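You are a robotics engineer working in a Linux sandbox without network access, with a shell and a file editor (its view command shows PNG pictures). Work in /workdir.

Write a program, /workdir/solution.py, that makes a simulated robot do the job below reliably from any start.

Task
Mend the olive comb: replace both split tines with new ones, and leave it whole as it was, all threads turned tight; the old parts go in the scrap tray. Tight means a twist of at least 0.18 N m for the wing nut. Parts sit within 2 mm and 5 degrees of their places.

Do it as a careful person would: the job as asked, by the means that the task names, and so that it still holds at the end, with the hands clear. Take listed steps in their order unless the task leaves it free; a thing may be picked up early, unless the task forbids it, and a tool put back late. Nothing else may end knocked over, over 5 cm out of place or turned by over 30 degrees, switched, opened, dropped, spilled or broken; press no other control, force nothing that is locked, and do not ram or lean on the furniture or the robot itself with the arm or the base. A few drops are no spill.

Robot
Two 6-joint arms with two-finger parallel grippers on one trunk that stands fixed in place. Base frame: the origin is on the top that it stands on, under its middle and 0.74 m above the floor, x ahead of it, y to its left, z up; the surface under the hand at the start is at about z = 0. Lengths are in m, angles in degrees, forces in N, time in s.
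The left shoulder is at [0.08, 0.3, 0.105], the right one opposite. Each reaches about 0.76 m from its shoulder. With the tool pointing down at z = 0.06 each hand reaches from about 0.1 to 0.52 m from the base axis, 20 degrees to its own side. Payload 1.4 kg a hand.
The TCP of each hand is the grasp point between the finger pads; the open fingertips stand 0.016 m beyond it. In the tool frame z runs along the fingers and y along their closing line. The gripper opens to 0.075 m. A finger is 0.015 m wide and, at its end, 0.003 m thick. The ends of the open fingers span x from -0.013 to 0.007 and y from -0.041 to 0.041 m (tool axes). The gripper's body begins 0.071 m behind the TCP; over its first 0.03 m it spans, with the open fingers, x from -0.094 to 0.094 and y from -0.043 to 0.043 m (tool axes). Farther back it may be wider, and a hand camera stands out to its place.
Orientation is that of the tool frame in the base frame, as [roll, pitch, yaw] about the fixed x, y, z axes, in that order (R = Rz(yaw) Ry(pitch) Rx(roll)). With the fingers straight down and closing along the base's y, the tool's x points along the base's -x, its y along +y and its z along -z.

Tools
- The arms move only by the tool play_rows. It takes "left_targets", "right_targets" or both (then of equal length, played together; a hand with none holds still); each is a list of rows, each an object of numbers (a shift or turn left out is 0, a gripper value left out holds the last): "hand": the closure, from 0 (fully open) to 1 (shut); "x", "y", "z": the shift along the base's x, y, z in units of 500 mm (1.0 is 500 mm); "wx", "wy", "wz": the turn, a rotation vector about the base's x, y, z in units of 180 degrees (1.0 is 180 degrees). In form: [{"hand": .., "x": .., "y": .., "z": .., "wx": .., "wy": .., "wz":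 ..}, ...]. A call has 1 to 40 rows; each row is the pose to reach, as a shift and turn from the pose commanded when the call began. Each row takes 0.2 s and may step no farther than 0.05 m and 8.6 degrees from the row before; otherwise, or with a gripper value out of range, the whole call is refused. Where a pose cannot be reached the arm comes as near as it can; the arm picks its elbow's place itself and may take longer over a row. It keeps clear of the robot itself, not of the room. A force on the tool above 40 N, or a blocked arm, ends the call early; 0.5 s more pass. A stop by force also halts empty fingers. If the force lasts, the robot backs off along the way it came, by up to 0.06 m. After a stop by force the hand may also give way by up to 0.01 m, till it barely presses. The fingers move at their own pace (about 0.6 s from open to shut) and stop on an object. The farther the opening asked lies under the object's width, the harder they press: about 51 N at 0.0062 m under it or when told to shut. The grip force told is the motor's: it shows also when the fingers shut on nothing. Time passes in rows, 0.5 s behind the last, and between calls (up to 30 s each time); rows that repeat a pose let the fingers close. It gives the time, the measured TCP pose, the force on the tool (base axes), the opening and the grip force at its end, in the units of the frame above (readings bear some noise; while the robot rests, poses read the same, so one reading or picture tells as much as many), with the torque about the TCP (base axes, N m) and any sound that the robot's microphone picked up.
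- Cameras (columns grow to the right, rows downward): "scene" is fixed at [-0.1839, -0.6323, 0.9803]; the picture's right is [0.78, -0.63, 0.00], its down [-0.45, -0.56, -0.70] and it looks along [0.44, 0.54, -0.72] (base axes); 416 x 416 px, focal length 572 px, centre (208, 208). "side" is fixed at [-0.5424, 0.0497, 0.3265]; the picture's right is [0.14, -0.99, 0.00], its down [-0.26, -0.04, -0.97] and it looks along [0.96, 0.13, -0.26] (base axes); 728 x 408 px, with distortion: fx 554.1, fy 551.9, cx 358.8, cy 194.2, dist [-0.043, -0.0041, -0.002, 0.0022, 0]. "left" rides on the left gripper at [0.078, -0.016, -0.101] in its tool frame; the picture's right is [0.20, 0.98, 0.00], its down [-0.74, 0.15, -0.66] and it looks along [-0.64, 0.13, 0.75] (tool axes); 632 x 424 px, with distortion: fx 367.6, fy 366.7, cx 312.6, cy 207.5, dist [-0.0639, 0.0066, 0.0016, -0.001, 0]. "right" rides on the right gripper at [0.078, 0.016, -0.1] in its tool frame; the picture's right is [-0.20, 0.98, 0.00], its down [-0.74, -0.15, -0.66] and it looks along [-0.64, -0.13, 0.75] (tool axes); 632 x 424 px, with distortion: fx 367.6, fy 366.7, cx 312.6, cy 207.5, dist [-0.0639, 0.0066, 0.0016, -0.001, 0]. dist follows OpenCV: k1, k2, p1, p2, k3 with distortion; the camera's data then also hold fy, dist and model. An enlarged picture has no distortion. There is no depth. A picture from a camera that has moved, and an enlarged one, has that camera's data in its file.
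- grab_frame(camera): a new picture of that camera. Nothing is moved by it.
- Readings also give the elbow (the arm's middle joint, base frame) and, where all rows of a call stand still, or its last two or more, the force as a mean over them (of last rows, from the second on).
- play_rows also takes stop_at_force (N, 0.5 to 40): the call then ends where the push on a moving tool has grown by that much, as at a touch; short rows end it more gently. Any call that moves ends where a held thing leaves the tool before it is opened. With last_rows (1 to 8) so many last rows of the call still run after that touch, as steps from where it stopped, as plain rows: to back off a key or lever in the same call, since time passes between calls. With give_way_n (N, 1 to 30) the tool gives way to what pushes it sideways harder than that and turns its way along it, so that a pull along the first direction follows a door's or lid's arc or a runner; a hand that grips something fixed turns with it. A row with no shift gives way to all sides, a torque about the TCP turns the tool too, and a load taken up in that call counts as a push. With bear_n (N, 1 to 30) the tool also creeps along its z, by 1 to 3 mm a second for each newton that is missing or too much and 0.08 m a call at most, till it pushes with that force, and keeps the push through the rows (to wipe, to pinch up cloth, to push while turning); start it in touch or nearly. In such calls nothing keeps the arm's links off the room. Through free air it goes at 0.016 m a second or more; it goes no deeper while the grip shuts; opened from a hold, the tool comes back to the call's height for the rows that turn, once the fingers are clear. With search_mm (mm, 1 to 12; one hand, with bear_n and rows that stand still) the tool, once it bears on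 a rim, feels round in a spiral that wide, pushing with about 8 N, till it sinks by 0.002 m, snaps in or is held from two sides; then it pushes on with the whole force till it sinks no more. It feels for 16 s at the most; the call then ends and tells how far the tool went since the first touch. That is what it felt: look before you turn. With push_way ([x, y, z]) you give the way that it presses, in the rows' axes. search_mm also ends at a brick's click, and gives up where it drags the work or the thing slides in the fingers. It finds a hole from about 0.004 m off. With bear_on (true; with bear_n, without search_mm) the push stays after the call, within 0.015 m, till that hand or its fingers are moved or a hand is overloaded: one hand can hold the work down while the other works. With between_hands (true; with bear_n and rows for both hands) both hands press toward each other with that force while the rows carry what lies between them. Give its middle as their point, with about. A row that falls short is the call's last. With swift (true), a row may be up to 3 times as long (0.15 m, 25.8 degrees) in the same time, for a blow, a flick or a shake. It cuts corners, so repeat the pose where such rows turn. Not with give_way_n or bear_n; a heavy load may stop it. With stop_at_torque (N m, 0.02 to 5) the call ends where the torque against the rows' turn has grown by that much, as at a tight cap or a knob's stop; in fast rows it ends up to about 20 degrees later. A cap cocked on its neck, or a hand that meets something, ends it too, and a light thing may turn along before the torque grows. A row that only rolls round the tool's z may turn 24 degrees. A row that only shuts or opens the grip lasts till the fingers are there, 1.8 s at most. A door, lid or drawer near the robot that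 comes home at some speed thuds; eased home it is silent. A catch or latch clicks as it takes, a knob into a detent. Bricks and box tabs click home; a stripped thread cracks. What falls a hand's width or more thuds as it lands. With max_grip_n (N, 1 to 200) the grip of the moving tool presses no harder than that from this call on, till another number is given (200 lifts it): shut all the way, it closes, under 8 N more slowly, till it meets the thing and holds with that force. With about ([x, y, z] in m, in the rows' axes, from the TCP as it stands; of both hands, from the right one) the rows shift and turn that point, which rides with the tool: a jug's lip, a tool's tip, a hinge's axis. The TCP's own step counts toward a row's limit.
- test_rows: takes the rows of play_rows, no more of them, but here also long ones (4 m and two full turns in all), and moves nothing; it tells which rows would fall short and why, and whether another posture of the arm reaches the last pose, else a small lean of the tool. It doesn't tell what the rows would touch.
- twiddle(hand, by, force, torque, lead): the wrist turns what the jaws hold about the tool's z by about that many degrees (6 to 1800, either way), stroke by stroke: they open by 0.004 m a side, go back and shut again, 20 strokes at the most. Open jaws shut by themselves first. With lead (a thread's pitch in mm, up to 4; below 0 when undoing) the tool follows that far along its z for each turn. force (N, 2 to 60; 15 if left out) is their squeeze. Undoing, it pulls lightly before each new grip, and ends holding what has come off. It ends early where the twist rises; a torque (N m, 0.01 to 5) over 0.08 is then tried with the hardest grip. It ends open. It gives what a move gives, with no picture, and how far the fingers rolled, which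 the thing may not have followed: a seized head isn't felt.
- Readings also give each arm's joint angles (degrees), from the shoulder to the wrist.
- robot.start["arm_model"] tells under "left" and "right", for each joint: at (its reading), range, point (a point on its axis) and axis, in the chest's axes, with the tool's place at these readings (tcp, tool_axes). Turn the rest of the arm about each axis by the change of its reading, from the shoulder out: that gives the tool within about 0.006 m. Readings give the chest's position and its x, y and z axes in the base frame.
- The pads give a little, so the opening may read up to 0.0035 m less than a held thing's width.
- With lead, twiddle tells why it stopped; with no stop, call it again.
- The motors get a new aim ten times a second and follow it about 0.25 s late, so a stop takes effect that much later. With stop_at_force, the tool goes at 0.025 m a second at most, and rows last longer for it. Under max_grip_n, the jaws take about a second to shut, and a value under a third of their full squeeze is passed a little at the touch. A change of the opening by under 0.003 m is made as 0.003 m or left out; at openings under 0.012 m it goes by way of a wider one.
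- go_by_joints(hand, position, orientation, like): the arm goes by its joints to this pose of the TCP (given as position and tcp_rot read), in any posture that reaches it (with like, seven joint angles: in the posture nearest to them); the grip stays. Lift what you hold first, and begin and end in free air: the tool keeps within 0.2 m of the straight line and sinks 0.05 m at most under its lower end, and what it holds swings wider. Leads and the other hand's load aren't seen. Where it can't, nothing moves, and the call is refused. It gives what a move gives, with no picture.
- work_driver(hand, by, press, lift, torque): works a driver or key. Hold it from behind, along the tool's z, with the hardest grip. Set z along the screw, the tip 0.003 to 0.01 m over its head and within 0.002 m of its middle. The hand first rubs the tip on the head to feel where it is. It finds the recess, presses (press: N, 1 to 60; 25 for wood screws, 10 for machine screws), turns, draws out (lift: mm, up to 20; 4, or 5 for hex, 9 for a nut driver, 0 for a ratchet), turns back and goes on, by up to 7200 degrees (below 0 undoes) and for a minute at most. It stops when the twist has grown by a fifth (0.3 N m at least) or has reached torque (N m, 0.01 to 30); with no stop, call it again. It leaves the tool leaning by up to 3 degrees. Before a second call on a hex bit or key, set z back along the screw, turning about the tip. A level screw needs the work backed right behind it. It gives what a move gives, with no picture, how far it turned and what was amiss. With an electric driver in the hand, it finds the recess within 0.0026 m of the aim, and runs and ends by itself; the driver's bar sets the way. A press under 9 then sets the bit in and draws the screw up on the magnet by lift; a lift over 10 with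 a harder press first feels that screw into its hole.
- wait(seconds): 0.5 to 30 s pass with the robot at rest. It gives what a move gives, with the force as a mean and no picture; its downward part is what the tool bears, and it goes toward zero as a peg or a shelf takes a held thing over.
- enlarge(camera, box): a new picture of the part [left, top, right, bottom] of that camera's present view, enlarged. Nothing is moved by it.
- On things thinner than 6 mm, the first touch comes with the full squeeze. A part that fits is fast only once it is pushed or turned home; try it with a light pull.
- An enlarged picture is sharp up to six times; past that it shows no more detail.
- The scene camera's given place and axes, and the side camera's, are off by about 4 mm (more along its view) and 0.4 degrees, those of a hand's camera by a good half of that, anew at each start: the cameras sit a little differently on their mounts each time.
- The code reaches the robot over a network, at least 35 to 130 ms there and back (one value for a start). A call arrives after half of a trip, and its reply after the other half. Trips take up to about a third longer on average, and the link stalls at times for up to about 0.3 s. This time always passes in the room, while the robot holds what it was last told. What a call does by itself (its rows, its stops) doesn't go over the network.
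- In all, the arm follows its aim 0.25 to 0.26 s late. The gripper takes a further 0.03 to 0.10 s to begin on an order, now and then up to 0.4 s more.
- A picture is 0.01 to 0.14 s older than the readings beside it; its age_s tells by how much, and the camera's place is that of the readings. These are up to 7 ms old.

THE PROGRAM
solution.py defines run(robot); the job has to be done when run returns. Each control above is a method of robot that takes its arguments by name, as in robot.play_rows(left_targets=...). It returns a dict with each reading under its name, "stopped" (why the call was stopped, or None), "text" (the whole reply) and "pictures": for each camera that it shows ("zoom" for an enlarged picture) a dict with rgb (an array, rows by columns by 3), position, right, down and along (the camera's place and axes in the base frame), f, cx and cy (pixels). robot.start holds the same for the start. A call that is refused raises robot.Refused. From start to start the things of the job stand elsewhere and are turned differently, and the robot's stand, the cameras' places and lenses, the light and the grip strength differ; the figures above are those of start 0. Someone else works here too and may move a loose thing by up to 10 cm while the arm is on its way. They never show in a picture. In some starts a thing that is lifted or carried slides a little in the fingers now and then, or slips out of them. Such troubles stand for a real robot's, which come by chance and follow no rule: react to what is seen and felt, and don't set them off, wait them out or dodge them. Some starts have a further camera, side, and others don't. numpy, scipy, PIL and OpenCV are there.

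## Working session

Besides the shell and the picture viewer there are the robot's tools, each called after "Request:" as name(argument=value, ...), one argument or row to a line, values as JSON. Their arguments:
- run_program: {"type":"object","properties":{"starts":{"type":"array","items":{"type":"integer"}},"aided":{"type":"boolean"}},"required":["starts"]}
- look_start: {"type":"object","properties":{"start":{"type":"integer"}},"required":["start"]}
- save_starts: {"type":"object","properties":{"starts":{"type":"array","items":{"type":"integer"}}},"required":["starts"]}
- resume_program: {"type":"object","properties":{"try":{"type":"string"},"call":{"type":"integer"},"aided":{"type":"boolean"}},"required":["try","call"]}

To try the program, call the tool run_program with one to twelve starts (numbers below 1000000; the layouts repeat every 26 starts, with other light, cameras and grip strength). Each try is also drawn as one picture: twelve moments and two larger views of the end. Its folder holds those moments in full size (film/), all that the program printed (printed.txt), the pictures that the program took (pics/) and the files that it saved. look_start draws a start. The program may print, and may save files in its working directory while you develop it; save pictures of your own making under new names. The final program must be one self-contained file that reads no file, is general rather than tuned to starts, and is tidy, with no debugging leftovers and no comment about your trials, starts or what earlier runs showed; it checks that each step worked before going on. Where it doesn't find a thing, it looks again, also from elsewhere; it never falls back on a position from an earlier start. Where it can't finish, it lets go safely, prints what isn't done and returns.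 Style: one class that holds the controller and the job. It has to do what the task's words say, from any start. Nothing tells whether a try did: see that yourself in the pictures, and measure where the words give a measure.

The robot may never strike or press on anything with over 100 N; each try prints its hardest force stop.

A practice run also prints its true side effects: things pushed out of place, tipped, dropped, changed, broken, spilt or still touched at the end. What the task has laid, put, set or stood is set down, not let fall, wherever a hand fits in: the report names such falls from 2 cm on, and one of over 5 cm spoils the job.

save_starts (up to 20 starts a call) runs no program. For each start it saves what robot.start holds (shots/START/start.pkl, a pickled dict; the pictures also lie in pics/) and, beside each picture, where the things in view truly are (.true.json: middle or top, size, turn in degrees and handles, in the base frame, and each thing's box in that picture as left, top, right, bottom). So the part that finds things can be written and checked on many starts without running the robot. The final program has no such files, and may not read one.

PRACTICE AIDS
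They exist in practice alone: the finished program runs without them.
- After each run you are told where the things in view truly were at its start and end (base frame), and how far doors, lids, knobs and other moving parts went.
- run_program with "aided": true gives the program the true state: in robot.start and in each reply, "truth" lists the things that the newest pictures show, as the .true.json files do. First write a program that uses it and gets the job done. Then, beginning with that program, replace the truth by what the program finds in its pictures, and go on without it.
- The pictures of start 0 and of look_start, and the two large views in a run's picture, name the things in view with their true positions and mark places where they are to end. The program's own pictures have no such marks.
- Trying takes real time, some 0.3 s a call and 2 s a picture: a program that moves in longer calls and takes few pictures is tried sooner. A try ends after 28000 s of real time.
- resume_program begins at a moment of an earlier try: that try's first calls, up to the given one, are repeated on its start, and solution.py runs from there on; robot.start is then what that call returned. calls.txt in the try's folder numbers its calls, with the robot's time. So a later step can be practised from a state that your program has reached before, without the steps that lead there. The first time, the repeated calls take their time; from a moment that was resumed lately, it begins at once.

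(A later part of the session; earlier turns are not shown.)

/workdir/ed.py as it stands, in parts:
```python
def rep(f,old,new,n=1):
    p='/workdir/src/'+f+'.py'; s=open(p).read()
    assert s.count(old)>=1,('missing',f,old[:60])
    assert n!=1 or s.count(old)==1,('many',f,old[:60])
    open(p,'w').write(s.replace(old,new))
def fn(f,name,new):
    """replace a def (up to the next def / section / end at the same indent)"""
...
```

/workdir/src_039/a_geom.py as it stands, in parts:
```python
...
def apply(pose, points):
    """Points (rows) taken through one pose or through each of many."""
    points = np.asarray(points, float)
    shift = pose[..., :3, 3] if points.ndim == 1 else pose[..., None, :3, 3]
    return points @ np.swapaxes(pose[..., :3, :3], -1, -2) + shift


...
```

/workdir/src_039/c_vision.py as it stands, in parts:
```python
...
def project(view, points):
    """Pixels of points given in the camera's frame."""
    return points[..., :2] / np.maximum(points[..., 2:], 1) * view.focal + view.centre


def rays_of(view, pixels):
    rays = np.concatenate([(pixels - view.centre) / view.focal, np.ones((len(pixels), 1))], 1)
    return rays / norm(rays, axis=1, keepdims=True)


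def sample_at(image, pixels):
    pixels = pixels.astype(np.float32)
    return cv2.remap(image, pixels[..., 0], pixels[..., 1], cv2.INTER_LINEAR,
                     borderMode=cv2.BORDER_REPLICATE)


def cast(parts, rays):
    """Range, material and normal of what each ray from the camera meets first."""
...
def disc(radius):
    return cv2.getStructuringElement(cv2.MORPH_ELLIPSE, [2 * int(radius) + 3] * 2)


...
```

```bash
cd /workdir && wc -l src/*.py && grep -n "def pale_area" -A40 src/c_vision.py && grep -n "def in_tray" -A40 src/e_sight.py && grep -n "TINE_AREA" src/*.py && cat t8.py
```

```text
   274 src/a_geom.py
   207 src/b_shapes.py
   392 src/c_vision.py
   407 src/d_robot.py
   361 src/e_sight.py
   758 src/f_job.py
  2399 total
324:def pale_area(view, tray):
325-    """Square millimetres of the tray's floor that are seen covered by bare wood."""
326-    x, y = np.mgrid[-58:59, -73:74]
327-    floor, eye = np.dstack([x, y, 0 * x + 10]), (inv(tray) @ view.pose)[:3, 3]
328-    at_rim = floor + (eye - floor) * 18 / (eye[2] - 10)
329-    pixels = project(view, apply(inv(view.pose) @ tray, floor))
330-    covered = cast(view.cover, rays_of(view, pixels.reshape(-1, 2)))[1].reshape(x.shape) > 0
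331-    shown = ((np.abs(at_rim[..., :2]) < [58, 73]) & (pixels > 0) & (pixels < view.size)).all(2)
332-    tints = cv2.GaussianBlur(sample_at(view.features, pixels), (0, 0), 1.5)
333-    yellow = cv2.morphologyEx(tints[..., 0] - tints[..., 1], cv2.MORPH_TOPHAT, disc(14))
334-    return np.sum((yellow > 0.08) & shown & ~covered)
335-
336-
337-def trace(layers, solids, rest, loose, rng):
338-    """Poses in which a part fills the pixels of its colour in the layers of several views.
339-
340-    It lies on the table in the attitude rest or, if loose, anyhow and maybe on other things.
341-    """
342-    points = np.vstack([rng.dirichlet(np.full(len(solid.starts), 1 / len(solid.starts)),
343-                                      int(3 * solid.radius ** 0.7)) @ solid.starts
344-                        for solid in solids if solid.material == solids[0].material])
345-    resting = apply(rest, points)
346-    middle, size = (resting.min(0) + resting.max(0)) / 2, np.ptp(points, axis=0).max()
347-    freedom = np.array([1, 1, loose, 1, loose, loose])
348-
349-    def poses(tries):
350-        x, y, z, yaw, pitch, roll = tries.T
351-        turn = spin("z", yaw) @ spin("y", pitch) @ spin("x", roll)
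352-        return move(x, y, z + middle[2]) @ turn @ move(*-middle) @ rest
353-
354-    def scores(tries, fine):
355-        """How many points lie on the colour and, if fine, how much of the colour on points."""
356-        placed = apply(poses(tries), points)
357-        total = len(layers) * (np.minimum(placed[..., 2].min(1) + 2, 0) / 20 - tries[:, 2] / 1500)
358-        for view, colour, reach, rays in layers:
359-            seen = apply(inv(view.pose), placed)
360-            at, ranges = (project(view, seen) // 3).astype(int), norm(seen, axis=2)
361-            inside = np.clip(at, 0, np.array(colour.shape[::-1]) - 1)
362-            x, y = np.moveaxis(inside, -1, 0)
363-            told = (at == inside).all(2) & (ranges < reach[y, x])
364-            total += np.where(told, colour[y, x], 0.25).mean(1)
201:    def in_tray(self, hand, name):
202-        """Whether the tray shows enough bare wood for this split tine and any that came before."""
203-        others = len(set(self.children("tray")) - {name})
204-        areas = [pale_area(view, self.pose("tray")) for view in self.views_of(hand, self.corners("tray")[:8])]; self.note("AREA", others, areas)  # DEV
205-        return max(areas) > (others + 0.4) * TINE_AREA  # DEV
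206-        return any(pale_area(view, self.pose("tray")) > (others + 0.4) * TINE_AREA
207-                   for view in self.views_of(hand, self.corners("tray")))
208-
209-    def is_seated(self, hand, name, near):
210-        """Whether a lost part is in a seat that it had, or was to have, near this point."""
211-        thing = self.things[name]
212-        for thing.parent, thing.place in thing.seats.items():
213-            away = norm(self.pose(name)[:2, 3] - near)
214-            if thing.parent == "tray":
215-                if away < 150 and self.in_tray(hand, name):
216-                    return True
217-            elif thing.parent and away < 40:
218-                view = self.inspect(hand, thing.parent)
219-                if thing.kind == "nut" and self.nut_on_stud(view, name) or self.sits(hand, name):
220-                    return True
221-        return False
222-
223-    def seek(self, hand, name):
224-        """Look for a lost part in its seat, near where it was, and anywhere; tells if it is found."""
225-        thing, near = self.things[name], self.lost[name][:2, 3]
226-        if self.is_seated(hand, name, near):
227-            return True
228-        for size in (90, 160, 0, 240):
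229-            thing.parent, thing.place, thing.rest = None, None, HANDLING[thing.kind].rest
230-            if size:
231-                area = np.c_[border(size, size)[::3] + near, np.full(10, 20)]
232-                rough = self.track(hand, area, name)
233-                thing.place = rough.pose if rough.quality > 0.4 else None
234-            else:
235-                self.search_table([name])
236-            if thing.place is not None:
237-                found = self.track(hand, self.landmarks(name), name)
238-                if found.good and found.count > 150 and found.quality > (0.52 if name in NUTS else 0.6):
239-                    thing.place = found.pose
240-                    lowest = self.corners(name)[:, 2].min()
241-                    self.put(name, None, move(z=-lowest * (lowest < 9)) @ found.pose)
src/b_shapes.py:14:PEG, TINE_LENGTH, TINE_AREA, PITCH = 14, 92, 950, 1.25
src/e_sight.py:205:        return max(areas) > (others + 0.4) * TINE_AREA  # DEV
src/e_sight.py:206:        return any(pale_area(view, self.pose("tray")) > (others + 0.4) * TINE_AREA
from nu import *
import __main__; __main__.Record=Record
D=pickle.load(open('/tmp/trays.pkl','rb'))
def area(view,tray,inset,dark,op,th):
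    x, y = np.mgrid[-58:59, -73:74]
    floor, eye = np.dstack([x, y, 0 * x + 10]), (inv(tray) @ view.pose)[:3, 3]
    at_rim = floor + (eye - floor) * 18 / (eye[2] - 10)
    pixels = project(view, apply(inv(view.pose) @ tray, floor))
    covered = cast(view.cover, rays_of(view, pixels.reshape(-1, 2)))[1].reshape(x.shape) > 0
    shown = ((np.maximum(abs(at_rim),abs(floor))[..., :2] < [59-inset, 74-inset]) & (pixels > 0) & (pixels < view.size)).all(2)
    tints = cv2.GaussianBlur(sample_at(view.features, pixels), (0, 0), 1.5)
    yellow = cv2.morphologyEx(tints[..., 0] - tints[..., 1], cv2.MORPH_TOPHAT, disc(14))
    m=(yellow>th)&shown&~covered&(tints[...,2]>np.median(tints[...,2])-dark)
    if op is not None: m=cv2.morphologyEx(np.uint8(m),cv2.MORPH_OPEN,disc(op),borderValue=0)
    return int(m.sum())
for p in ((0,9,None,.08),(2,.3,1,.06),(2,.3,2,.06),(4,.3,2,.06),(4,.25,1,.06),(3,.35,2,.05)):
    A={1:[],2:[]}
    for s,c,v,t in D: A[c].append(area(v,t,*p))
    a,b=(np.reshape(A[c],(-1,3)).max(1) for c in (1,2))
    print(p,np.sort(a),np.sort(b))
```

```bash
cd /workdir && cat build.py && cat ed.py && cat mockall.sh && cat tl.sh
```

```text
"""build.py [final] [stop=TITLE] [troubles=N] [resume=RUN:CALL] [extra=file]"""
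import sys,re,base64,zlib,glob
o=dict((a.split('=',1)+[1])[:2] for a in sys.argv[1:])
parts=[open(f).read().strip('\n') for f in sorted(glob.glob('/workdir/src/?_*.py'))]
src=''
for p in parts: src+=('' if not src else '\n\n' if p.startswith(' ') else '\n\n\n')+p
src+='\n'
if 'final' in o:
    src=''.join(l for l in src.splitlines(True) if '# DEV' not in l)
else:
    saved=''
    if 'resume' in o:
        r,c=o['resume'].split(':'); d,=glob.glob(f'/workdir/runs/{r}*'); saved=base64.b64encode(zlib.compress(open(f'{d}/k/cp{int(c):04d}.pkl','rb').read())).decode(); print('resume',d.split('/')[-1],c)
    src+=f"\nSAVED={saved!r}\nSTOP={o.get('stop','')!r}\nTROUBLES={o.get('troubles',0)}\n"+open('/workdir/devtail.py').read()
    if 'extra' in o: src+=open(o['extra']).read()
compile(src,'solution.py','exec'); open('/workdir/solution.py','w').write(src); print(len(src.splitlines()),'lines')
def rep(f,old,new,n=1):
    p='/workdir/src/'+f+'.py'; s=open(p).read()
    assert s.count(old)>=1,('missing',f,old[:60])
    assert n!=1 or s.count(old)==1,('many',f,old[:60])
    open(p,'w').write(s.replace(old,new))
def fn(f,name,new):
    """replace a def (up to the next def / section / end at the same indent)"""
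    import re
    p='/workdir/src/'+f+'.py'; s=open(p).read()
    m=re.search(r'^( *)def '+name+r'\(',s,re.M); assert m,('missing',f,name)
    ind=m.group(1); e=re.compile(r'\n+(?=^ {0,%d}[^ \n)])'%len(ind),re.M).search(s,m.end())
    end=e.start() if e else len(s.rstrip('\n'))
    a=m.start()
    if not new.strip(): s=s[:a].rstrip('\n')+s[end:]
    else: s=s[:a]+new.strip('\n')+s[end:]
    open(p,'w').write(s)
cd /workdir; for s in ${@:-$(seq 0 25)}; do echo $s; done | xargs -P2 -I{} sh -c 'OMP_NUM_THREADS=1 timeout 250 python3 mock.py {} > /tmp/mock_{}.txt 2>&1 || echo "{} timeout/crash" >> /tmp/mock_{}.txt'
for s in ${@:-$(seq 0 25)}; do grep -v "^The comb" /tmp/mock_$s.txt | uniq | tail -4| cut -c1-200; done
# tl.sh RUN FROM TO [regex to drop]
awk -v a=$2 -v b=$3 '$1>=a && $1<=b' /workdir/runs/$1/log.txt | grep -v " match \|height\|fingers q\|offsets\|hover\|sinks${4:+\\|$4}" | sed 's/RuntimeError: //; s/\[.insist., //; s/  */ /g' | cut -c1-${W:-150}
```

```bash
cd /workdir && python3 - <<'E'
from ed import *
fn('c_vision','pale_area','''
def pale_area(view, tray):
    """Square millimetres of the tray's floor that are seen covered by bare wood."""
    x, y = np.mgrid[-58:59, -73:74]
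    floor, eye = np.dstack([x, y, 0 * x + 10]), (inv(tray) @ view.pose)[:3, 3]
    at_rim = floor + (eye - floor) * 18 / (eye[2] - 10)
    pixels = project(view, apply(inv(view.pose) @ tray, floor))
    covered = cast(view.cover, rays_of(view, pixels.reshape(-1, 2)))[1].reshape(x.shape) > 0
    within = np.maximum(abs(at_rim), abs(floor))[..., :2] < [57, 72]
    shown = (within & (pixels > 0) & (pixels < view.size)).all(2) & ~covered
    tints = cv2.GaussianBlur(sample_at(view.features, pixels), (0, 0), 1.5)
    yellow = cv2.morphologyEx(tints[..., 0] - tints[..., 1], cv2.MORPH_TOPHAT, disc(14))
    pale = shown & (yellow > 0.06) & (tints[..., 2] > np.median(tints[..., 2]) - 0.3)
    return cv2.morphologyEx(np.uint8(pale), cv2.MORPH_OPEN, disc(1), borderValue=0).sum()
''')
rep('b_shapes','14, 92, 950, 1.25','14, 92, 850, 1.25')
E
for a in "039_start214 205 222" "039_start216 328 346" "039_start225 280 304" "039_start228 356 372" "039_start248 168 184"; do echo "== $a"; bash tl.sh $a; done
```

```text
== 039_start214 205 222
211 341 closed on tine 5 8.4
213 343 closed on tine 5 8.4
213 343 put tine 5 lean 62 cost 4.7
216 346 TROUBLE the right hand cannot get into place 'scrap', 'lay_down', 'bring', 'approach']
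217 348 closed on tine 5 8.4
218 349 put tine 5 lean 66 cost 4.3
== 039_start216 328 346
340 497 TROUBLE the second spare is not where it was 'fit', 'lose']
346 502 ===== fit the bar cpu 50
346 502 pick bar left cost 6.8 rank 2
== 039_start225 280 304
287 424 AREA 1 [np.int64(2603), np.int64(1218), np.int64(1999)]
287 424 ===== fit the first spare cpu 39
287 424 pick first spare left cost 5.9 rank 3
290 428 spot left block 0.35 [ 586. 400. -146.]
290 428 spot left block 0.35 [579. 396. 33.]
290 428 spot left block 0.32 [552. 379. 34.]
290 428 TROUBLE the block is not where it was 'fit', 'pick', 'take', 'approach', 'see', 'lose']
293 430 spot scene block 0.39 [549. 376. 48.]
294 430 spot scene block 0.38 [ 548. 377. -134.]
295 430 spot scene block 0.20 [444. 271. 97.]
295 430 pick first spare left cost 5.9 rank 3
298 432 spot left block 0.37 [ 584. 399. -147.]
298 432 spot left block 0.35 [571. 391. 33.]
298 432 spot left block 0.33 [ 549. 377. -146.]
298 432 TROUBLE the block is not where it was 'fit', 'pick', 'take', 'approach', 'see', 'lose']
301 435 spot scene block 0.38 [548. 375. 44.]
302 435 spot scene block 0.38 [ 547. 374. -135.]
303 435 spot scene block 0.31 [ 541. 381. -116.]
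304 435 pick first spare left cost 5.4 rank 3
== 039_start228 356 372
357 505 closed on bar 33.6
357 505 put bar lean 0 cost 0.0
365 512 closed on bar 33.6
367 515 closed on bar 33.6
368 516 put bar lean 0 cost 0.0
== 039_start248 168 184
171 285 closed on second nut 16.1
179 298 closed on second nut 3.4
179 298 TROUBLE the fingers do not hold the second nut 'lay_aside', 'undo', 'grip_nut', 'close_on']
181 300 strokes second nut left 6 162.0 least 3.6
```

```bash
cd /workdir && cat src/f_job.py
```

```text
    # ---- carrying

    def table_outline(self):
        """The part of the table that is sure to be there: what lies between the things on it."""
        marks = [self.corners(name)[:, :2] for name in ("comb", "block", "tray")]
        marks += [apply(self.pose("leaflet"), [(-210, -97, 0), (210, -97, 0)])[:, :2],
                  [(0, 0), (60, 300), (60, -300)]]
        return Delaunay(np.vstack(marks))

    def table_spots(self, name, rests=None):
        """Poses and costs for laying a part on a free bit of table, near the comb."""
        table, comb = self.table_outline(), self.pose("comb")[:2, 3]
        rests = self.handling(name).rest @ HALF_TURNS if rests is None else rests
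        x, y, yaw = np.random.default_rng(0).uniform([80, -400, 0], [520, 400, 360], (3000, 3)).T
        poses = planar(x, y + self.home[1, 3], yaw)[:, None] @ rests
        rim = self.shape(name).spheres
        rim = rim[::len(rim) // 40 + 1]
        points = apply(poses[:, 0], rim[:, :3])
        inside = np.all([table.find_simplex(points[..., :2] + shift) >= 0
                         for shift in ((20, 0), (-20, 0), (0, 20), (0, -20))], (0, 2))
        gaps = self.gaps(points, rim[:, 3] + 30, [name]) + 30
        good = inside & (gaps > 25)
        costs = norm(poses[:, 0, :2, 3] - comb, axis=1) / 150 + (60 - gaps) / 8
        worse = (lean_of(rests) - lean_of(rests[0])) ** 2 / 200 + abs(rests - rests[0])[:, 2, 3] / 2
        costs = costs[:, None] + worse
        return poses[good].reshape(-1, 4, 4), costs[good].ravel()

    def tray_spots(self):
        """Poses and costs for a tine that lies in the tray, or slants with its peg on the floor."""
        x, y, yaw, slant, roll = self.rng.uniform([-35, -50, 0, 0, 0], [35, 50, 360, 60, 360],
                                                  (150000, 5)).T
        poses = planar(x, y, yaw) @ spin("y", 90 - slant) @ move(z=-40) @ spin("z", roll)
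        spheres = np.array([(0, 0, 3, 4), (0, 0, 16, 8.5), (0, 0, 90, 2.5)])
        points = apply(poses, spheres[:, :3])
        poses[:, 2, 3] += TRAY_FLOOR + 2 - (points[..., 2] - spheres[:, 3]).min(1)
        fallen = points[:, 0] + 85 * spin("z", yaw)[:, :3, 0]
        spare = ([54, 69] - np.abs(np.hstack([points, fallen[:, None]])[..., :2])).min((1, 2))
        good = (spare > 3) & (np.abs(poses[:, 2, 1]) < 0.55)
        costs = (slant / 20) ** 2 + 15 / (np.abs(spare) + 1) + 4 * np.abs(poses[:, 2, 1])
        poses, costs = flatten(self.pose("tray")) @ poses[good], costs[good]
        kept = np.zeros(len(poses), bool)
        for hand in SIDES:
            for grip in HANDLING["split"].grips:
                kept[np.flatnonzero(self.reach(hand, poses @ grip) > 3)[:900]] = True
        return poses[kept], costs[kept]

    def comb_spots(self, name, x, z):
        """Poses and costs for a part in its place; a tine is best seen from beside the row."""
        turns = self.handling(name).turns
        costs = np.clip(5 - 8 * np.abs(turns[:, 1, 0]), 0, 5) * (self.things[name].kind == "tine")
        return flatten(self.pose("comb")) @ move(x, 0, z) @ turns, costs

    def lift_for(self, name, base, grip):
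        """How far above its place on base a part is brought or taken away."""
        if base in (None, "tray"):
            return self.handling(name).lift
        over_tine = TINE_LENGTH + 17 - (grip @ NIP)[2, 3]
        return {"bar": 84, "nut": NUT_LIFT}.get(self.things[name].kind, over_tine)

    def plan_carry(self, name, base=None, spots=None, hands=SIDES, grips=None, margin=0):
        """The hand and grip with which a part can be both taken and put on one of the spots."""
        thing, handling, best = self.things[name], self.handling(name), Record(cost=np.inf)
        terms = handling.opening, np.mean(handling.widths), [name], 1.5, margin + 1
        starts = self.level(name) @ handling.turns
        for hand in hands:
            for rank, grip in enumerate(grips or handling.grips):
                cost = 0.3 * min(rank, 10) + 5 * (not self.arms[hand].calibrated)
                takes = starts @ grip
                askew = 30 * takes[:, 2, 1] ** 2
                lifts = [self.lift_for(name, parent, grip) for parent in (thing.parent, base)]
                index, more = self.choose(hand, takes, askew, lifts[0], *terms)
                if cost + more < best.cost:
                    cost += more
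                    if spots:
                        cost += self.choose(hand, spots[0] @ grip, spots[1], lifts[1], *terms)[1]
                    if cost < best.cost:
                        best = Record(cost=cost, hand=hand, turn=handling.turns[index], grip=grip)
                        best.rank = rank  # DEV
        return best if np.isfinite(best.cost) else None

    def approach(self, hand, base, place, lift, opening=None):
        """Bring the tool, or the part that it holds, over its place on base, by sight."""
        in_view = bool(base)
        for turn in range(5):
            target = self.tool_for(hand, self.pose(base) @ place)
            above = move(z=lift) @ target
            if self.reach(hand, np.array([target, above])).min() < -0.5:
                break
            if turn and is_near(self.pose(hand), above, 12, 4):
                self.settle(hand, above, 4)
                return target
            self.travel(hand, above, opening)
            if self.children(hand):
                self.see_held(hand)
            if in_view and not self.see(hand, self.root(base), clearly=base == "tray"):
                in_view = False
                self.peek(hand, self.root(base))
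        raise RuntimeError(f"the {hand} hand cannot get into place")

    def grips(self, hand, name):
        """Shut the fingers; tells whether they stop at the width of this part."""
        self.grip(hand, 0)
        least, most = self.handling(name).widths
        self.note("closed on", name, self.opening(hand))  # DEV
        return least < self.opening(hand) < most

    def close_on(self, hand, name):
        if not self.grips(hand, name):
            raise RuntimeError(f"the fingers do not hold the {name}")

    def take(self, name, plan):
        thing, hand, opening = self.things[name], plan.hand, self.handling(name).opening
        place, lift = plan.turn @ plan.grip, self.lift_for(name, thing.parent, plan.grip)
        self.note("pick", name, hand, "cost %.1f rank %d" % (plan.cost, plan.rank))  # DEV
        target = self.approach(hand, name, place, lift, opening)
        fallen = thing.hold or thing.parent is None and thing.kind in ("tine", "split")
        if fallen:  # it is taken with the fingertips down on the table
            target = move(z=-np.clip(lowest_point(hand, self.level(name) @ place), 0, 4)) @ target
        self.slide(hand, target)
        self.settle(hand, target, 1)
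        self.close_on(hand, name)
        self.attach(name, hand, self.pose(name) @ plan.turn)
        self.slide(hand, move(z=lift) @ target, 14)
        self.close_on(hand, name)
        if fallen:
            self.see_held(hand)

    def pick(self, name, base, spots, hands=SIDES, grips=None):
        """Take a part so that it can go on one of spots(); gives the hand that holds it."""
        thing = self.things[name]

        def planner(margin):
            return self.plan_carry(name, base, spots(), hands, grips, margin)

        if thing.parent not in SIDES:
            movable = thing.hold or base and (thing.parent is None or base == "tray")
            plan = self.arrange(planner, name if movable else None)
            if not plan:
                raise RuntimeError(f"no way to carry the {name}")
            self.take(name, plan)
        return thing.parent

    def relay(self, name, planner):
        """Lay a part on the table where planner(margin) has a plan; tells whether there is room."""
        thing, handling = self.things[name], self.handling(name)
        before = thing.parent, thing.place, thing.rest
        poses, costs = self.table_spots(name, handling.rest[None])
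        grips = [grip for grip in handling.grips if self.plan_carry(name, grips=[grip])]
        for pose in poses[np.argsort(costs)[:120]] if grips else ():
            turned = pose @ handling.turns
            spots = turned, 30 * turned[:, 2, 1] ** 2
            plan = self.plan_carry(name, None, spots, grips=grips)
            self.put(name, None, pose)
            onward, (thing.parent, thing.place, thing.rest) = plan and planner(3), before
            if onward:
                self.note("relay", name)  # DEV
                self.take_up(plan.hand)
                self.take(name, plan)
                self.lay_down(plan.hand, None, spots)
                return True
        return False

    def bring(self, hand, base, spots):
        """Bring the part held over the best of the spots; gives that spot's place on base."""
        name, = self.children(hand)
        thing, grip = self.things[name], inv(self.things[name].place)
        lift, poses = self.lift_for(name, base, grip), spots[0] @ grip
        # A part that sits deep in the fingers is let go when their tips are on the table.
        poses = move(z=np.clip(-2 - lowest_point(hand, poses), 0, 10)) @ poses
        index, _ = self.choose(hand, poses, spots[1], lift, self.handling(name).opening,
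                               self.opening(hand), need=0.3, margin=-1)
        if index is None:
            raise RuntimeError(f"no way to put the {name} in place")
        self.note("put", name, "lean %.0f" % lean_of(spots[0][index]), "cost %.1f" % spots[1][index])  # DEV
        place = thing.seats[base] = inv(self.level(base) if base else EYE) @ spots[0][index]
        self.approach(hand, base, place, lift)
        self.close_on(hand, name)
        return place

    def tool_for(self, hand, pose):
        """The tool's pose with the part that it holds, or else itself, at pose."""
        for name in self.children(hand):
            return pose @ inv(self.things[name].place)
        return pose

    def release(self, hand, base, place):
        name, = self.children(hand)
        lift = self.lift_for(name, base, inv(self.things[name].place))
        way = self.posture(hand, line(self.pose(hand), move(z=lift) @ self.pose(hand)))
        self.play(hand, self.joints(hand)[None])
        self.grip(hand, self.handling(name).opening)
        self.put(name, base, place)
        self.play(hand, way)

    def lay_down(self, hand, base, spots):
        place = self.bring(hand, base, spots)
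        target = self.tool_for(hand, self.pose(base) @ place)
        self.slide(hand, move(z=-min(2.5, lowest_point(hand, target) + 4)) @ target, 12)
        self.release(hand, base, place)

    def set_down(self, hand, name):
        """Lay the part held on the table, as nearly the right way up as the hand can."""
        poses = self.pose(hand) @ spin("y", np.arange(-75, 76, 15)) @ self.things[name].place
        heights = apply(poses @ inv(self.pose(name)), self.corners(name))[..., 2].min(1)
        rests = [*self.handling(name).rest @ HALF_TURNS]
        rests += [inv(flatten(pose)) @ pose for pose in move(z=-heights) @ poses]
        self.lay_down(hand, None, self.table_spots(name, np.array(rests)))
        if not self.lies_rightly(name):
            self.lost[name] = self.pose(name)

    def hover(self, hand, place, tolerance):
        """Bring the part held to rest at a place over the comb, true to the picture.

        It comes from above each time, so that the joints' play is taken up for the way on down.
        Gives the trim of the joints' commands that makes up for their friction there.
        """
        name, = self.children(hand)
        ends = np.outer([-60, 60], [name == "bar", 0, 0])
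        trim = np.zeros(6)
        for turn in range(10):
            target = self.tool_for(hand, self.pose("comb") @ place)
            poses = move(z=np.array([8, 5, 2.5, 0.8, 0])) @ target
            way = self.posture(hand, np.vstack([line(self.pose(hand), poses[0], 12), poses]))
            self.play(hand, way, trim=trim)
            if self.pose(hand)[2, 3] > target[2, 3] + 8:
                raise RuntimeError(f"the {name} is held up on its way down")
            trim = (trim + 0.6 * (way[-1] - self.joints(hand))).clip(-0.7, 0.7)
            if turn % 3 == 0:
                self.see_held(hand)
            self.see(hand, "comb") or self.lose("comb")
            miss = apply(inv(self.pose("comb")) @ self.pose(name), ends) - apply(place, ends)
            self.note("hover", miss.round(1).ravel()[:6 if name == "bar" else 3])  # DEV
            if norm(miss * [1, 1, 0.15], axis=1).max() < tolerance * (1 + turn / 10):
                break
        return trim + 0.4 * (way[-1] - self.joints(hand))

    def sinks(self, hand, height, trim):
        """Go straight down to a height; gives how far above it the hand stays."""
        goal = move(z=height - self.pose(hand)[2, 3]) @ self.pose(hand)
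        self.slide(hand, goal, 4, trim)
        self.note("sinks", difference(self.pose(hand), goal).round(1), self.state[hand + "_ft_force"])  # DEV
        return self.pose(hand)[2, 3] - height

    def plug_in(self, hand, place):
        """Lower the peg of the tine held into its hole; tells whether it went home."""
        name, = self.children(hand)
        bias = np.zeros(3)
        for attempt in range(6):
            aside = bias + np.r_[self.rng.normal(0, 0.3 * max(attempt - 1, 0), 2), PEG + 4.5]
            trim = self.hover(hand, move(*aside) @ place, 0.5)
            home = self.tool_for(hand, self.pose("comb") @ move(*bias) @ place)[2, 3]
            if self.sinks(hand, home + 6.5, trim) < 3 and self.sinks(hand, home - 3, trim) < 6:
                return True
            # A peg that stands on the rim shows how far off its range from the camera was judged.
            self.see_held(hand)
            self.see(hand, "comb")
            foot, eye = ((inv(self.pose("comb")) @ pose)[:3, 3]
                         for pose in (self.pose(name), self.pose(hand) @ self.arms[hand].mount))
            above = foot[2] - place[2, 3] - PEG
            if abs(above) < 3.5:
                bias = (foot - eye) * above / (foot - eye)[2]
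            self.note("bias", (foot - place[:3, 3]).round(1), bias.round(1))  # DEV
        return False

    def slip_on(self, hand, place):
        """Lower the bar over the tines, wiggling it while it stands on the studs; as plug_in."""
        trim = self.hover(hand, move(z=52) @ place, 1.2)
        seat = self.pose("comb") @ place
        home, studs = self.tool_for(hand, seat)[2, 3], STUD_TOP - BAR_SEAT
        beats = np.arange(25) * np.pi / 12
        for _ in range(8):
            if self.sinks(hand, home + studs - 9, trim) < 4.5 and self.sinks(hand, home + 5, trim) < 6:
                self.sinks(hand, home - 3, trim)
                self.see_held(hand)
                ends = apply(inv(seat) @ self.pose("bar"), np.outer(STUD_PLACES, [1, 0, 0]))
                self.note("ends", ends[:, 2])  # DEV
                if ends[:, 2].max() < studs - 6:
< truncated lines 279-449 >
...  end = self.turn(plan.hand, name, start, angle)
            if self.comes_off(plan.hand, name, end):
                return self.slide(plan.hand, move(z=NUT_LIFT - 7) @ end)
            self.follow(plan.hand, self.way_back(name, end, -180), NUT_OPENING)
        raise RuntimeError(f"the {name} does not come off")

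    def start_thread(self, name, x):
        """Set a nut on its stud and turn it until the thread holds it."""
        plan = self.prepare_strokes(name, x)
        hand = self.pick(name, "comb", lambda: None, [plan.hand], [plan.grip])
        for _ in range(4):
            place = move(x, 0, THREAD_END) @ spin("z", plan.middle + 90 - yaw_of(self.pose("comb")))
            self.approach(hand, "comb", place, NUT_LIFT - 8)
            trim = self.hover(hand, move(z=5) @ place, 1.0)
            start = self.tool_for(hand, self.pose("comb") @ place)
            if self.sinks(hand, start[2, 3] - 3, trim) > 6:
                raise RuntimeError(f"the {name} does not go onto its stud")
            self.things[name].parent, self.things[name].place = "comb", place
            end = self.turn(hand, name, start, -184)
            if not self.comes_off(hand, name, end):
                return self.follow(hand, self.way_back(name, end, 180), NUT_OPENING)
            self.slide(hand, move(z=NUT_LIFT - 7) @ end)
        raise RuntimeError(f"the {name} does not take its thread")

    def do_up(self, name, tight):
        """Turn a nut down until it is tight, or else until it is just short of the bar."""
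        nut, plan = self.things[name], None
        for _ in range(22):
            if not plan or not self.still_fits(name, plan):
                plan = self.prepare_strokes(name, nut.place[0, 3])
            firm = tight and nut.place[2, 3] < NUT_SEAT + 1.4
            start, angle = self.grip_nut(name, plan, -1, firm)
            free = (NUT_SEAT + 0.3 - nut.place[2, 3]) * 360 / PITCH
            if not tight and free > angle:
                return self.turn(plan.hand, name, start, min(free, -1), 0)
            if not firm:
                self.turn(plan.hand, name, start, angle, 180)
            elif self.tighten(plan.hand, name, start, angle):
                return None
        raise RuntimeError(f"the {name} does not get tight")

    # ---- sliding the comb

    def slides_freely(self, goal):
        way, filling = line(self.level("comb"), goal, 25, 12), self.shape("comb").spheres[::7]
        way = np.vstack([[self.level("comb")], way])
        gaps = self.gaps(apply(way, filling[:, :3]), filling[:, 3], self.family("comb"))
        return gaps[1:].min() > min(gaps[0], 8)

    def plan_slide(self, goal):
        """The hand and the grip on the comb's head with which it can be slid to goal, if any."""
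        way = line(self.level("comb"), goal, 25, 12)
        x, yaw, tilt = grid([-110, 110], [0, 180], [0, 15, 30])
        grips, best = move(x) @ spin("z", yaw) @ grip_pose(16, tilt), Record(cost=np.inf)
        for hand in SIDES:
            joints = self.posture(hand, np.vstack([way, move(z=[55]) @ goal])[:, None] @ grips)
            costs = np.where(self.room(hand, joints).min(0) > 2, 0 if self.arms[hand].calibrated else 5, np.inf)
            for index in np.flatnonzero(np.isfinite(costs)):
                if self.clearance(hand, joints[:, index], 62, self.family("comb")).min() < 4:
                    costs[index] = np.inf
            index, cost = self.choose(hand, self.level("comb") @ grips, costs, 55, 62)
            if cost < best.cost:
                best = Record(cost=cost, hand=hand, grip=grips[index])
        return best if np.isfinite(best.cost) else None

    def slide_comb(self, goal):
        plan = self.slides_freely(goal) and self.plan_slide(goal)
        if not plan:
            raise RuntimeError("no way to slide the comb")
        hand = plan.hand
        self.take_up(hand)
        self.slide(hand, self.approach(hand, "comb", plan.grip, 55, 62))
        self.grip(hand, 0)
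        if not 44 < self.opening(hand) < 51:
            raise RuntimeError("the fingers did not close rightly on the comb")
        way = line(self.level("comb"), goal, 8, 3) @ inv(self.level("comb")) @ self.pose("comb")
        self.follow(hand, move(z=1) @ way @ plan.grip)
        self.things["comb"].place = way[-1]
        self.grip(hand, 62)
        self.slide(hand, move(z=55) @ self.pose(hand))
        self.see(hand, "comb")

    def shift_comb(self, planner):
        """Slide the comb as little as it takes for planner(margin) to have a plan, if that helps."""
        comb, here = self.things["comb"], self.level("comb")
        shifts = self.rng.normal(0, [1, 1, 0.4], (300, 3))
        shifts *= (np.geomspace(15, 180, 300) / norm(shifts * [1, 1, 2.5], axis=1))[:, None]
        before, table = comb.place, self.table_outline()
        for x, y, yaw in shifts:
            goal = move(x, y) @ here @ spin("z", yaw)
            ends = apply(goal, [(-80, 0, 0), (80, 0, 0)])[:, :2]
            if (table.find_simplex(ends) >= 0).all() and self.slides_freely(goal):
                comb.place = goal
                plan, comb.place = planner(1.5), before
                if plan and self.plan_slide(goal):
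                    self.note("slide comb by", np.round([x, y, yaw]))  # DEV
                    self.slide_comb(goal)
                    return True
        return False

    def arrange(self, planner, part=None):
        """A plan from planner(margin) whose hand is ready; to get one, move the part or the comb."""
        for _ in range(6):
            plan = planner(0)
            if plan:
                exact = self.arms[plan.hand].calibrated
                self.take_up(plan.hand)
                if exact:
                    return plan
            elif not (part and self.relay(part, planner) or self.shift_comb(planner)):
                break
        return None

    def plan_work(self, margin):
        """The plan for the first nut, if both nuts can be turned and the bar can be lifted."""
        plans = [self.plan_strokes(name, x, 0.5 + margin) for name, x in zip(NUTS, STUD_PLACES)]
        handling = HANDLING["bar"]
        takes = (self.level("bar") @ handling.turns[:, None] @ handling.grips).reshape(-1, 4, 4)
        handy = all(plans) and any(self.choose(hand, takes, np.zeros(len(takes)), 90, handling.opening,
                                               skip=["bar", *NUTS])[1] < 8 for hand in SIDES)
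        return plans[0] if handy else None

    # ---- the job

    def survey(self):
        self.find("leaflet", "comb", "block", "tray")
        self.home = self.level("comb")
        plans = [self.plan_strokes(name, x) for name, x in zip(NUTS, STUD_PLACES)]
        hands = [plan.hand for plan in plans if plan] + ["left" if self.home[1, 3] > 0 else "right"]
        self.take_up(hands[0])
        self.inspect(hands[0], "leaflet")
        self.leaflet_doubt = 8
        worst = sorted(self.orange, key=lambda name: np.mean(self.orange[name]))
        self.note("orange", [(name, len(v), round(float(np.mean(v)), 2)) for name, v in self.orange.items()])  # DEV
        self.split = {name: self.things[name].place[0, 3] for name in worst[:2]}
        for name in self.split:
            self.things[name].kind = "split"

    def lay_aside(self, name):
        thing = self.things[name]
        if thing.kind == "nut" and thing.parent == "comb":
            self.undo(name)
        if thing.parent is not None:
            hand = self.pick(name, None, lambda: self.table_spots(name))
            self.lay_down(hand, None, self.table_spots(name))

    def scrap(self, name):
        if self.things[name].parent != "tray":
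            spots = self.tray_spots()
            hand = self.pick(name, "tray", lambda: spots)
            self.lay_down(hand, "tray", spots)
            if not self.in_tray(hand, name):
                self.lose(name)

    def fit(self, name, x, z, lower):
        """Take a part to its place in the comb, and put it in with lower(hand, place)."""
        if self.things[name].parent != "comb":
            hand = self.pick(name, "comb", lambda: self.comb_spots(name, x, z))
            place = self.bring(hand, "comb", self.comb_spots(name, x, z))
            if not lower(hand, place):
                raise RuntimeError(f"the {name} does not go into its place")
            self.release(hand, "comb", place)
            if not self.sits(hand, name):
                self.lose(name)

    def fit_nut(self, name, x, tight):
        nut = self.things[name]
        if nut.parent == "comb" and nut.place[2, 3] > THREAD_END - 0.3:
            self.lay_aside(name)
        if nut.parent != "comb":
            self.start_thread(name, x)
        self.do_up(name, tight)

    def return_comb(self):
        if not is_near(self.home @ move(58), self.level("comb") @ move(58), 35, 20):
            self.slide_comb(self.home)

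    def steps(self):
        """The job as its steps in order: what each is called, and the call that does it."""
        yield "find the parts", self.survey
        yield "set the comb within reach", self.arrange, self.plan_work
        for name in (*NUTS, "bar"):
            yield f"take off the {name}", self.lay_aside, name
        for name in self.split:
            yield f"scrap split {name}", self.scrap, name
        for name, x in zip(SPARES, self.split.values()):
            yield f"fit the {name}", self.fit, name, x, TINE_SEAT, self.plug_in
        yield "fit the bar", self.fit, "bar", 0, BAR_SEAT, self.slip_on
        # The bar rests on the tines' collars and would tip under one tight nut.
        yield f"run down the {NUTS[0]}", self.fit_nut, NUTS[0], STUD_PLACES[0], False
        for name, x in zip(NUTS[::-1], STUD_PLACES[::-1]):
            yield f"tighten the {name}", self.fit_nut, name, x, True
        yield "put the comb back in its place", self.return_comb

    def lies_rightly(self, name):
        """Whether a loose part lies the right way up on the table; its pose is then made true."""
        kind, last = self.things[name].kind, self.lost.get(name, self.pose(name))
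        alike = self.pose(name) @ FALLEN[kind][0].turns
        for pose in sorted(alike, key=lambda pose: -pose[:, 0] @ last[:, 0]):
            true = flatten(pose @ inv(HANDLING[kind].rest)) @ HANDLING[kind].rest
            if is_near(pose, true, 5, 11):
                self.put(name, None, true)
                return True
        return False

    def lies_free(self, name):
        spheres = moved(self.pose(name), self.shape(name).spheres)
        return self.gaps(spheres[None, :, :3], spheres[:, 3], [name])[0] > 12 and self.plan_carry(name)

    def plan_rescue(self, name, margin=0):
        """Choose a way to hold a fallen part; gives the plan for taking it so, if there is one."""
        thing = self.things[name]
        for thing.hold in FALLEN[thing.kind]:
            plan = self.plan_carry(name, None, self.table_spots(name), margin=margin)
            if plan:
                return plan
        thing.hold = None
        return None

    def retrieve(self, hand, name):
        """Find a part that has gone astray, and see to it that it lies free and the right way up."""
        thing = self.things[name]
        for _ in range(5):
            if thing.hold:
                self.lost[name], thing.hold = self.pose(name), None
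            if not self.seek(hand, name):
                if thing.kind != "split":
                    raise RuntimeError(f"cannot find the {name}")
                print(f"Perhaps not scrapped: split {name} shows neither in the tray nor on the table.")
                self.put(name, "tray", move(z=TRAY_FLOOR) @ LYING)
            if thing.parent:
                return
            rightly = self.lies_rightly(name)
            self.note("fallen", name, rightly, "z %.0f lean %.0f" % (self.pose(name)[2, 3], lean_of(self.pose(name))))  # DEV
            if rightly and (self.lies_free(name) or not self.plan_rescue(name)):
                return
            if not self.arrange(partial(self.plan_rescue, name)):
                raise RuntimeError(f"the {name} has fallen where it cannot be gripped")
            spots = partial(self.table_spots, name, thing.hold.goals)
            hand = self.pick(name, None, spots)
            self.lay_down(hand, None, spots())
        raise RuntimeError(f"the {name} cannot be laid the right way up")

    def free_hand(self, hand):
        """Raise a hand off the work, with its part only if it still holds that."""
        for name in self.children(hand):
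            if not self.grips(hand, name) and not self.see_held(hand):
                self.lost[name], thing = self.pose(name), self.things[name]
                thing.parent = thing.place = thing.hold = None
        if not self.children(hand):
            self.grip(hand, min(self.opening(hand) + 10, WIDEST))
        self.rise(hand)

    def recover(self, again):
        """Get the hands free after a mishap, and find what has gone astray."""
        working = [hand for hand in SIDES if not self.arms[hand].parked]
        for hand in working:
            self.free_hand(hand)
        for hand in SIDES:
            if again and hand not in working:
                self.park(hand, 80)
        for name in [name for name in self.lost if self.things[name].kind not in HANDLING]:
            self.find(name)
            del self.lost[name]
        for hand in working:
            for name in self.children(hand):
                if again or name in NUTS or self.lost:
                    self.set_down(hand, name)
        for name in list(self.lost):
            hand = max(SIDES, key=lambda hand: (self.arms[hand].calibrated, hand in working))
            self.take_up(hand)
            self.retrieve(hand, name)
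            del self.lost[name]

    def finish(self, hand):
        self.lost.clear()
        if not self.arms[hand].parked:
            self.free_hand(hand)
            for name in self.children(hand):
                self.set_down(hand, name)
            self.park(hand)

    def insist(self, step, *arguments):
        """Do a step, setting things right and trying again when it goes wrong."""
        for attempt in range(9):
            try:
                if attempt:
                    self.recover(again=attempt % 3 == 0)
                step(*arguments)
                return True
            except (RuntimeError, ValueError, self.robot.Refused) as trouble:
                print(f"Trouble: {trouble}")
                self.trouble()  # DEV
        return False

    def mend(self):
        for title, *call in self.steps():
            if self.checkpoint(title):  # DEV
                continue  # DEV
            if not self.insist(*call):
                print(f"Not done: {title}, and all that follows.")
                break
        else:
            print("The comb is mended.")
        for hand in SIDES:
            self.insist(self.finish, hand)


def run(robot):
    CombMender(robot).mend()
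```

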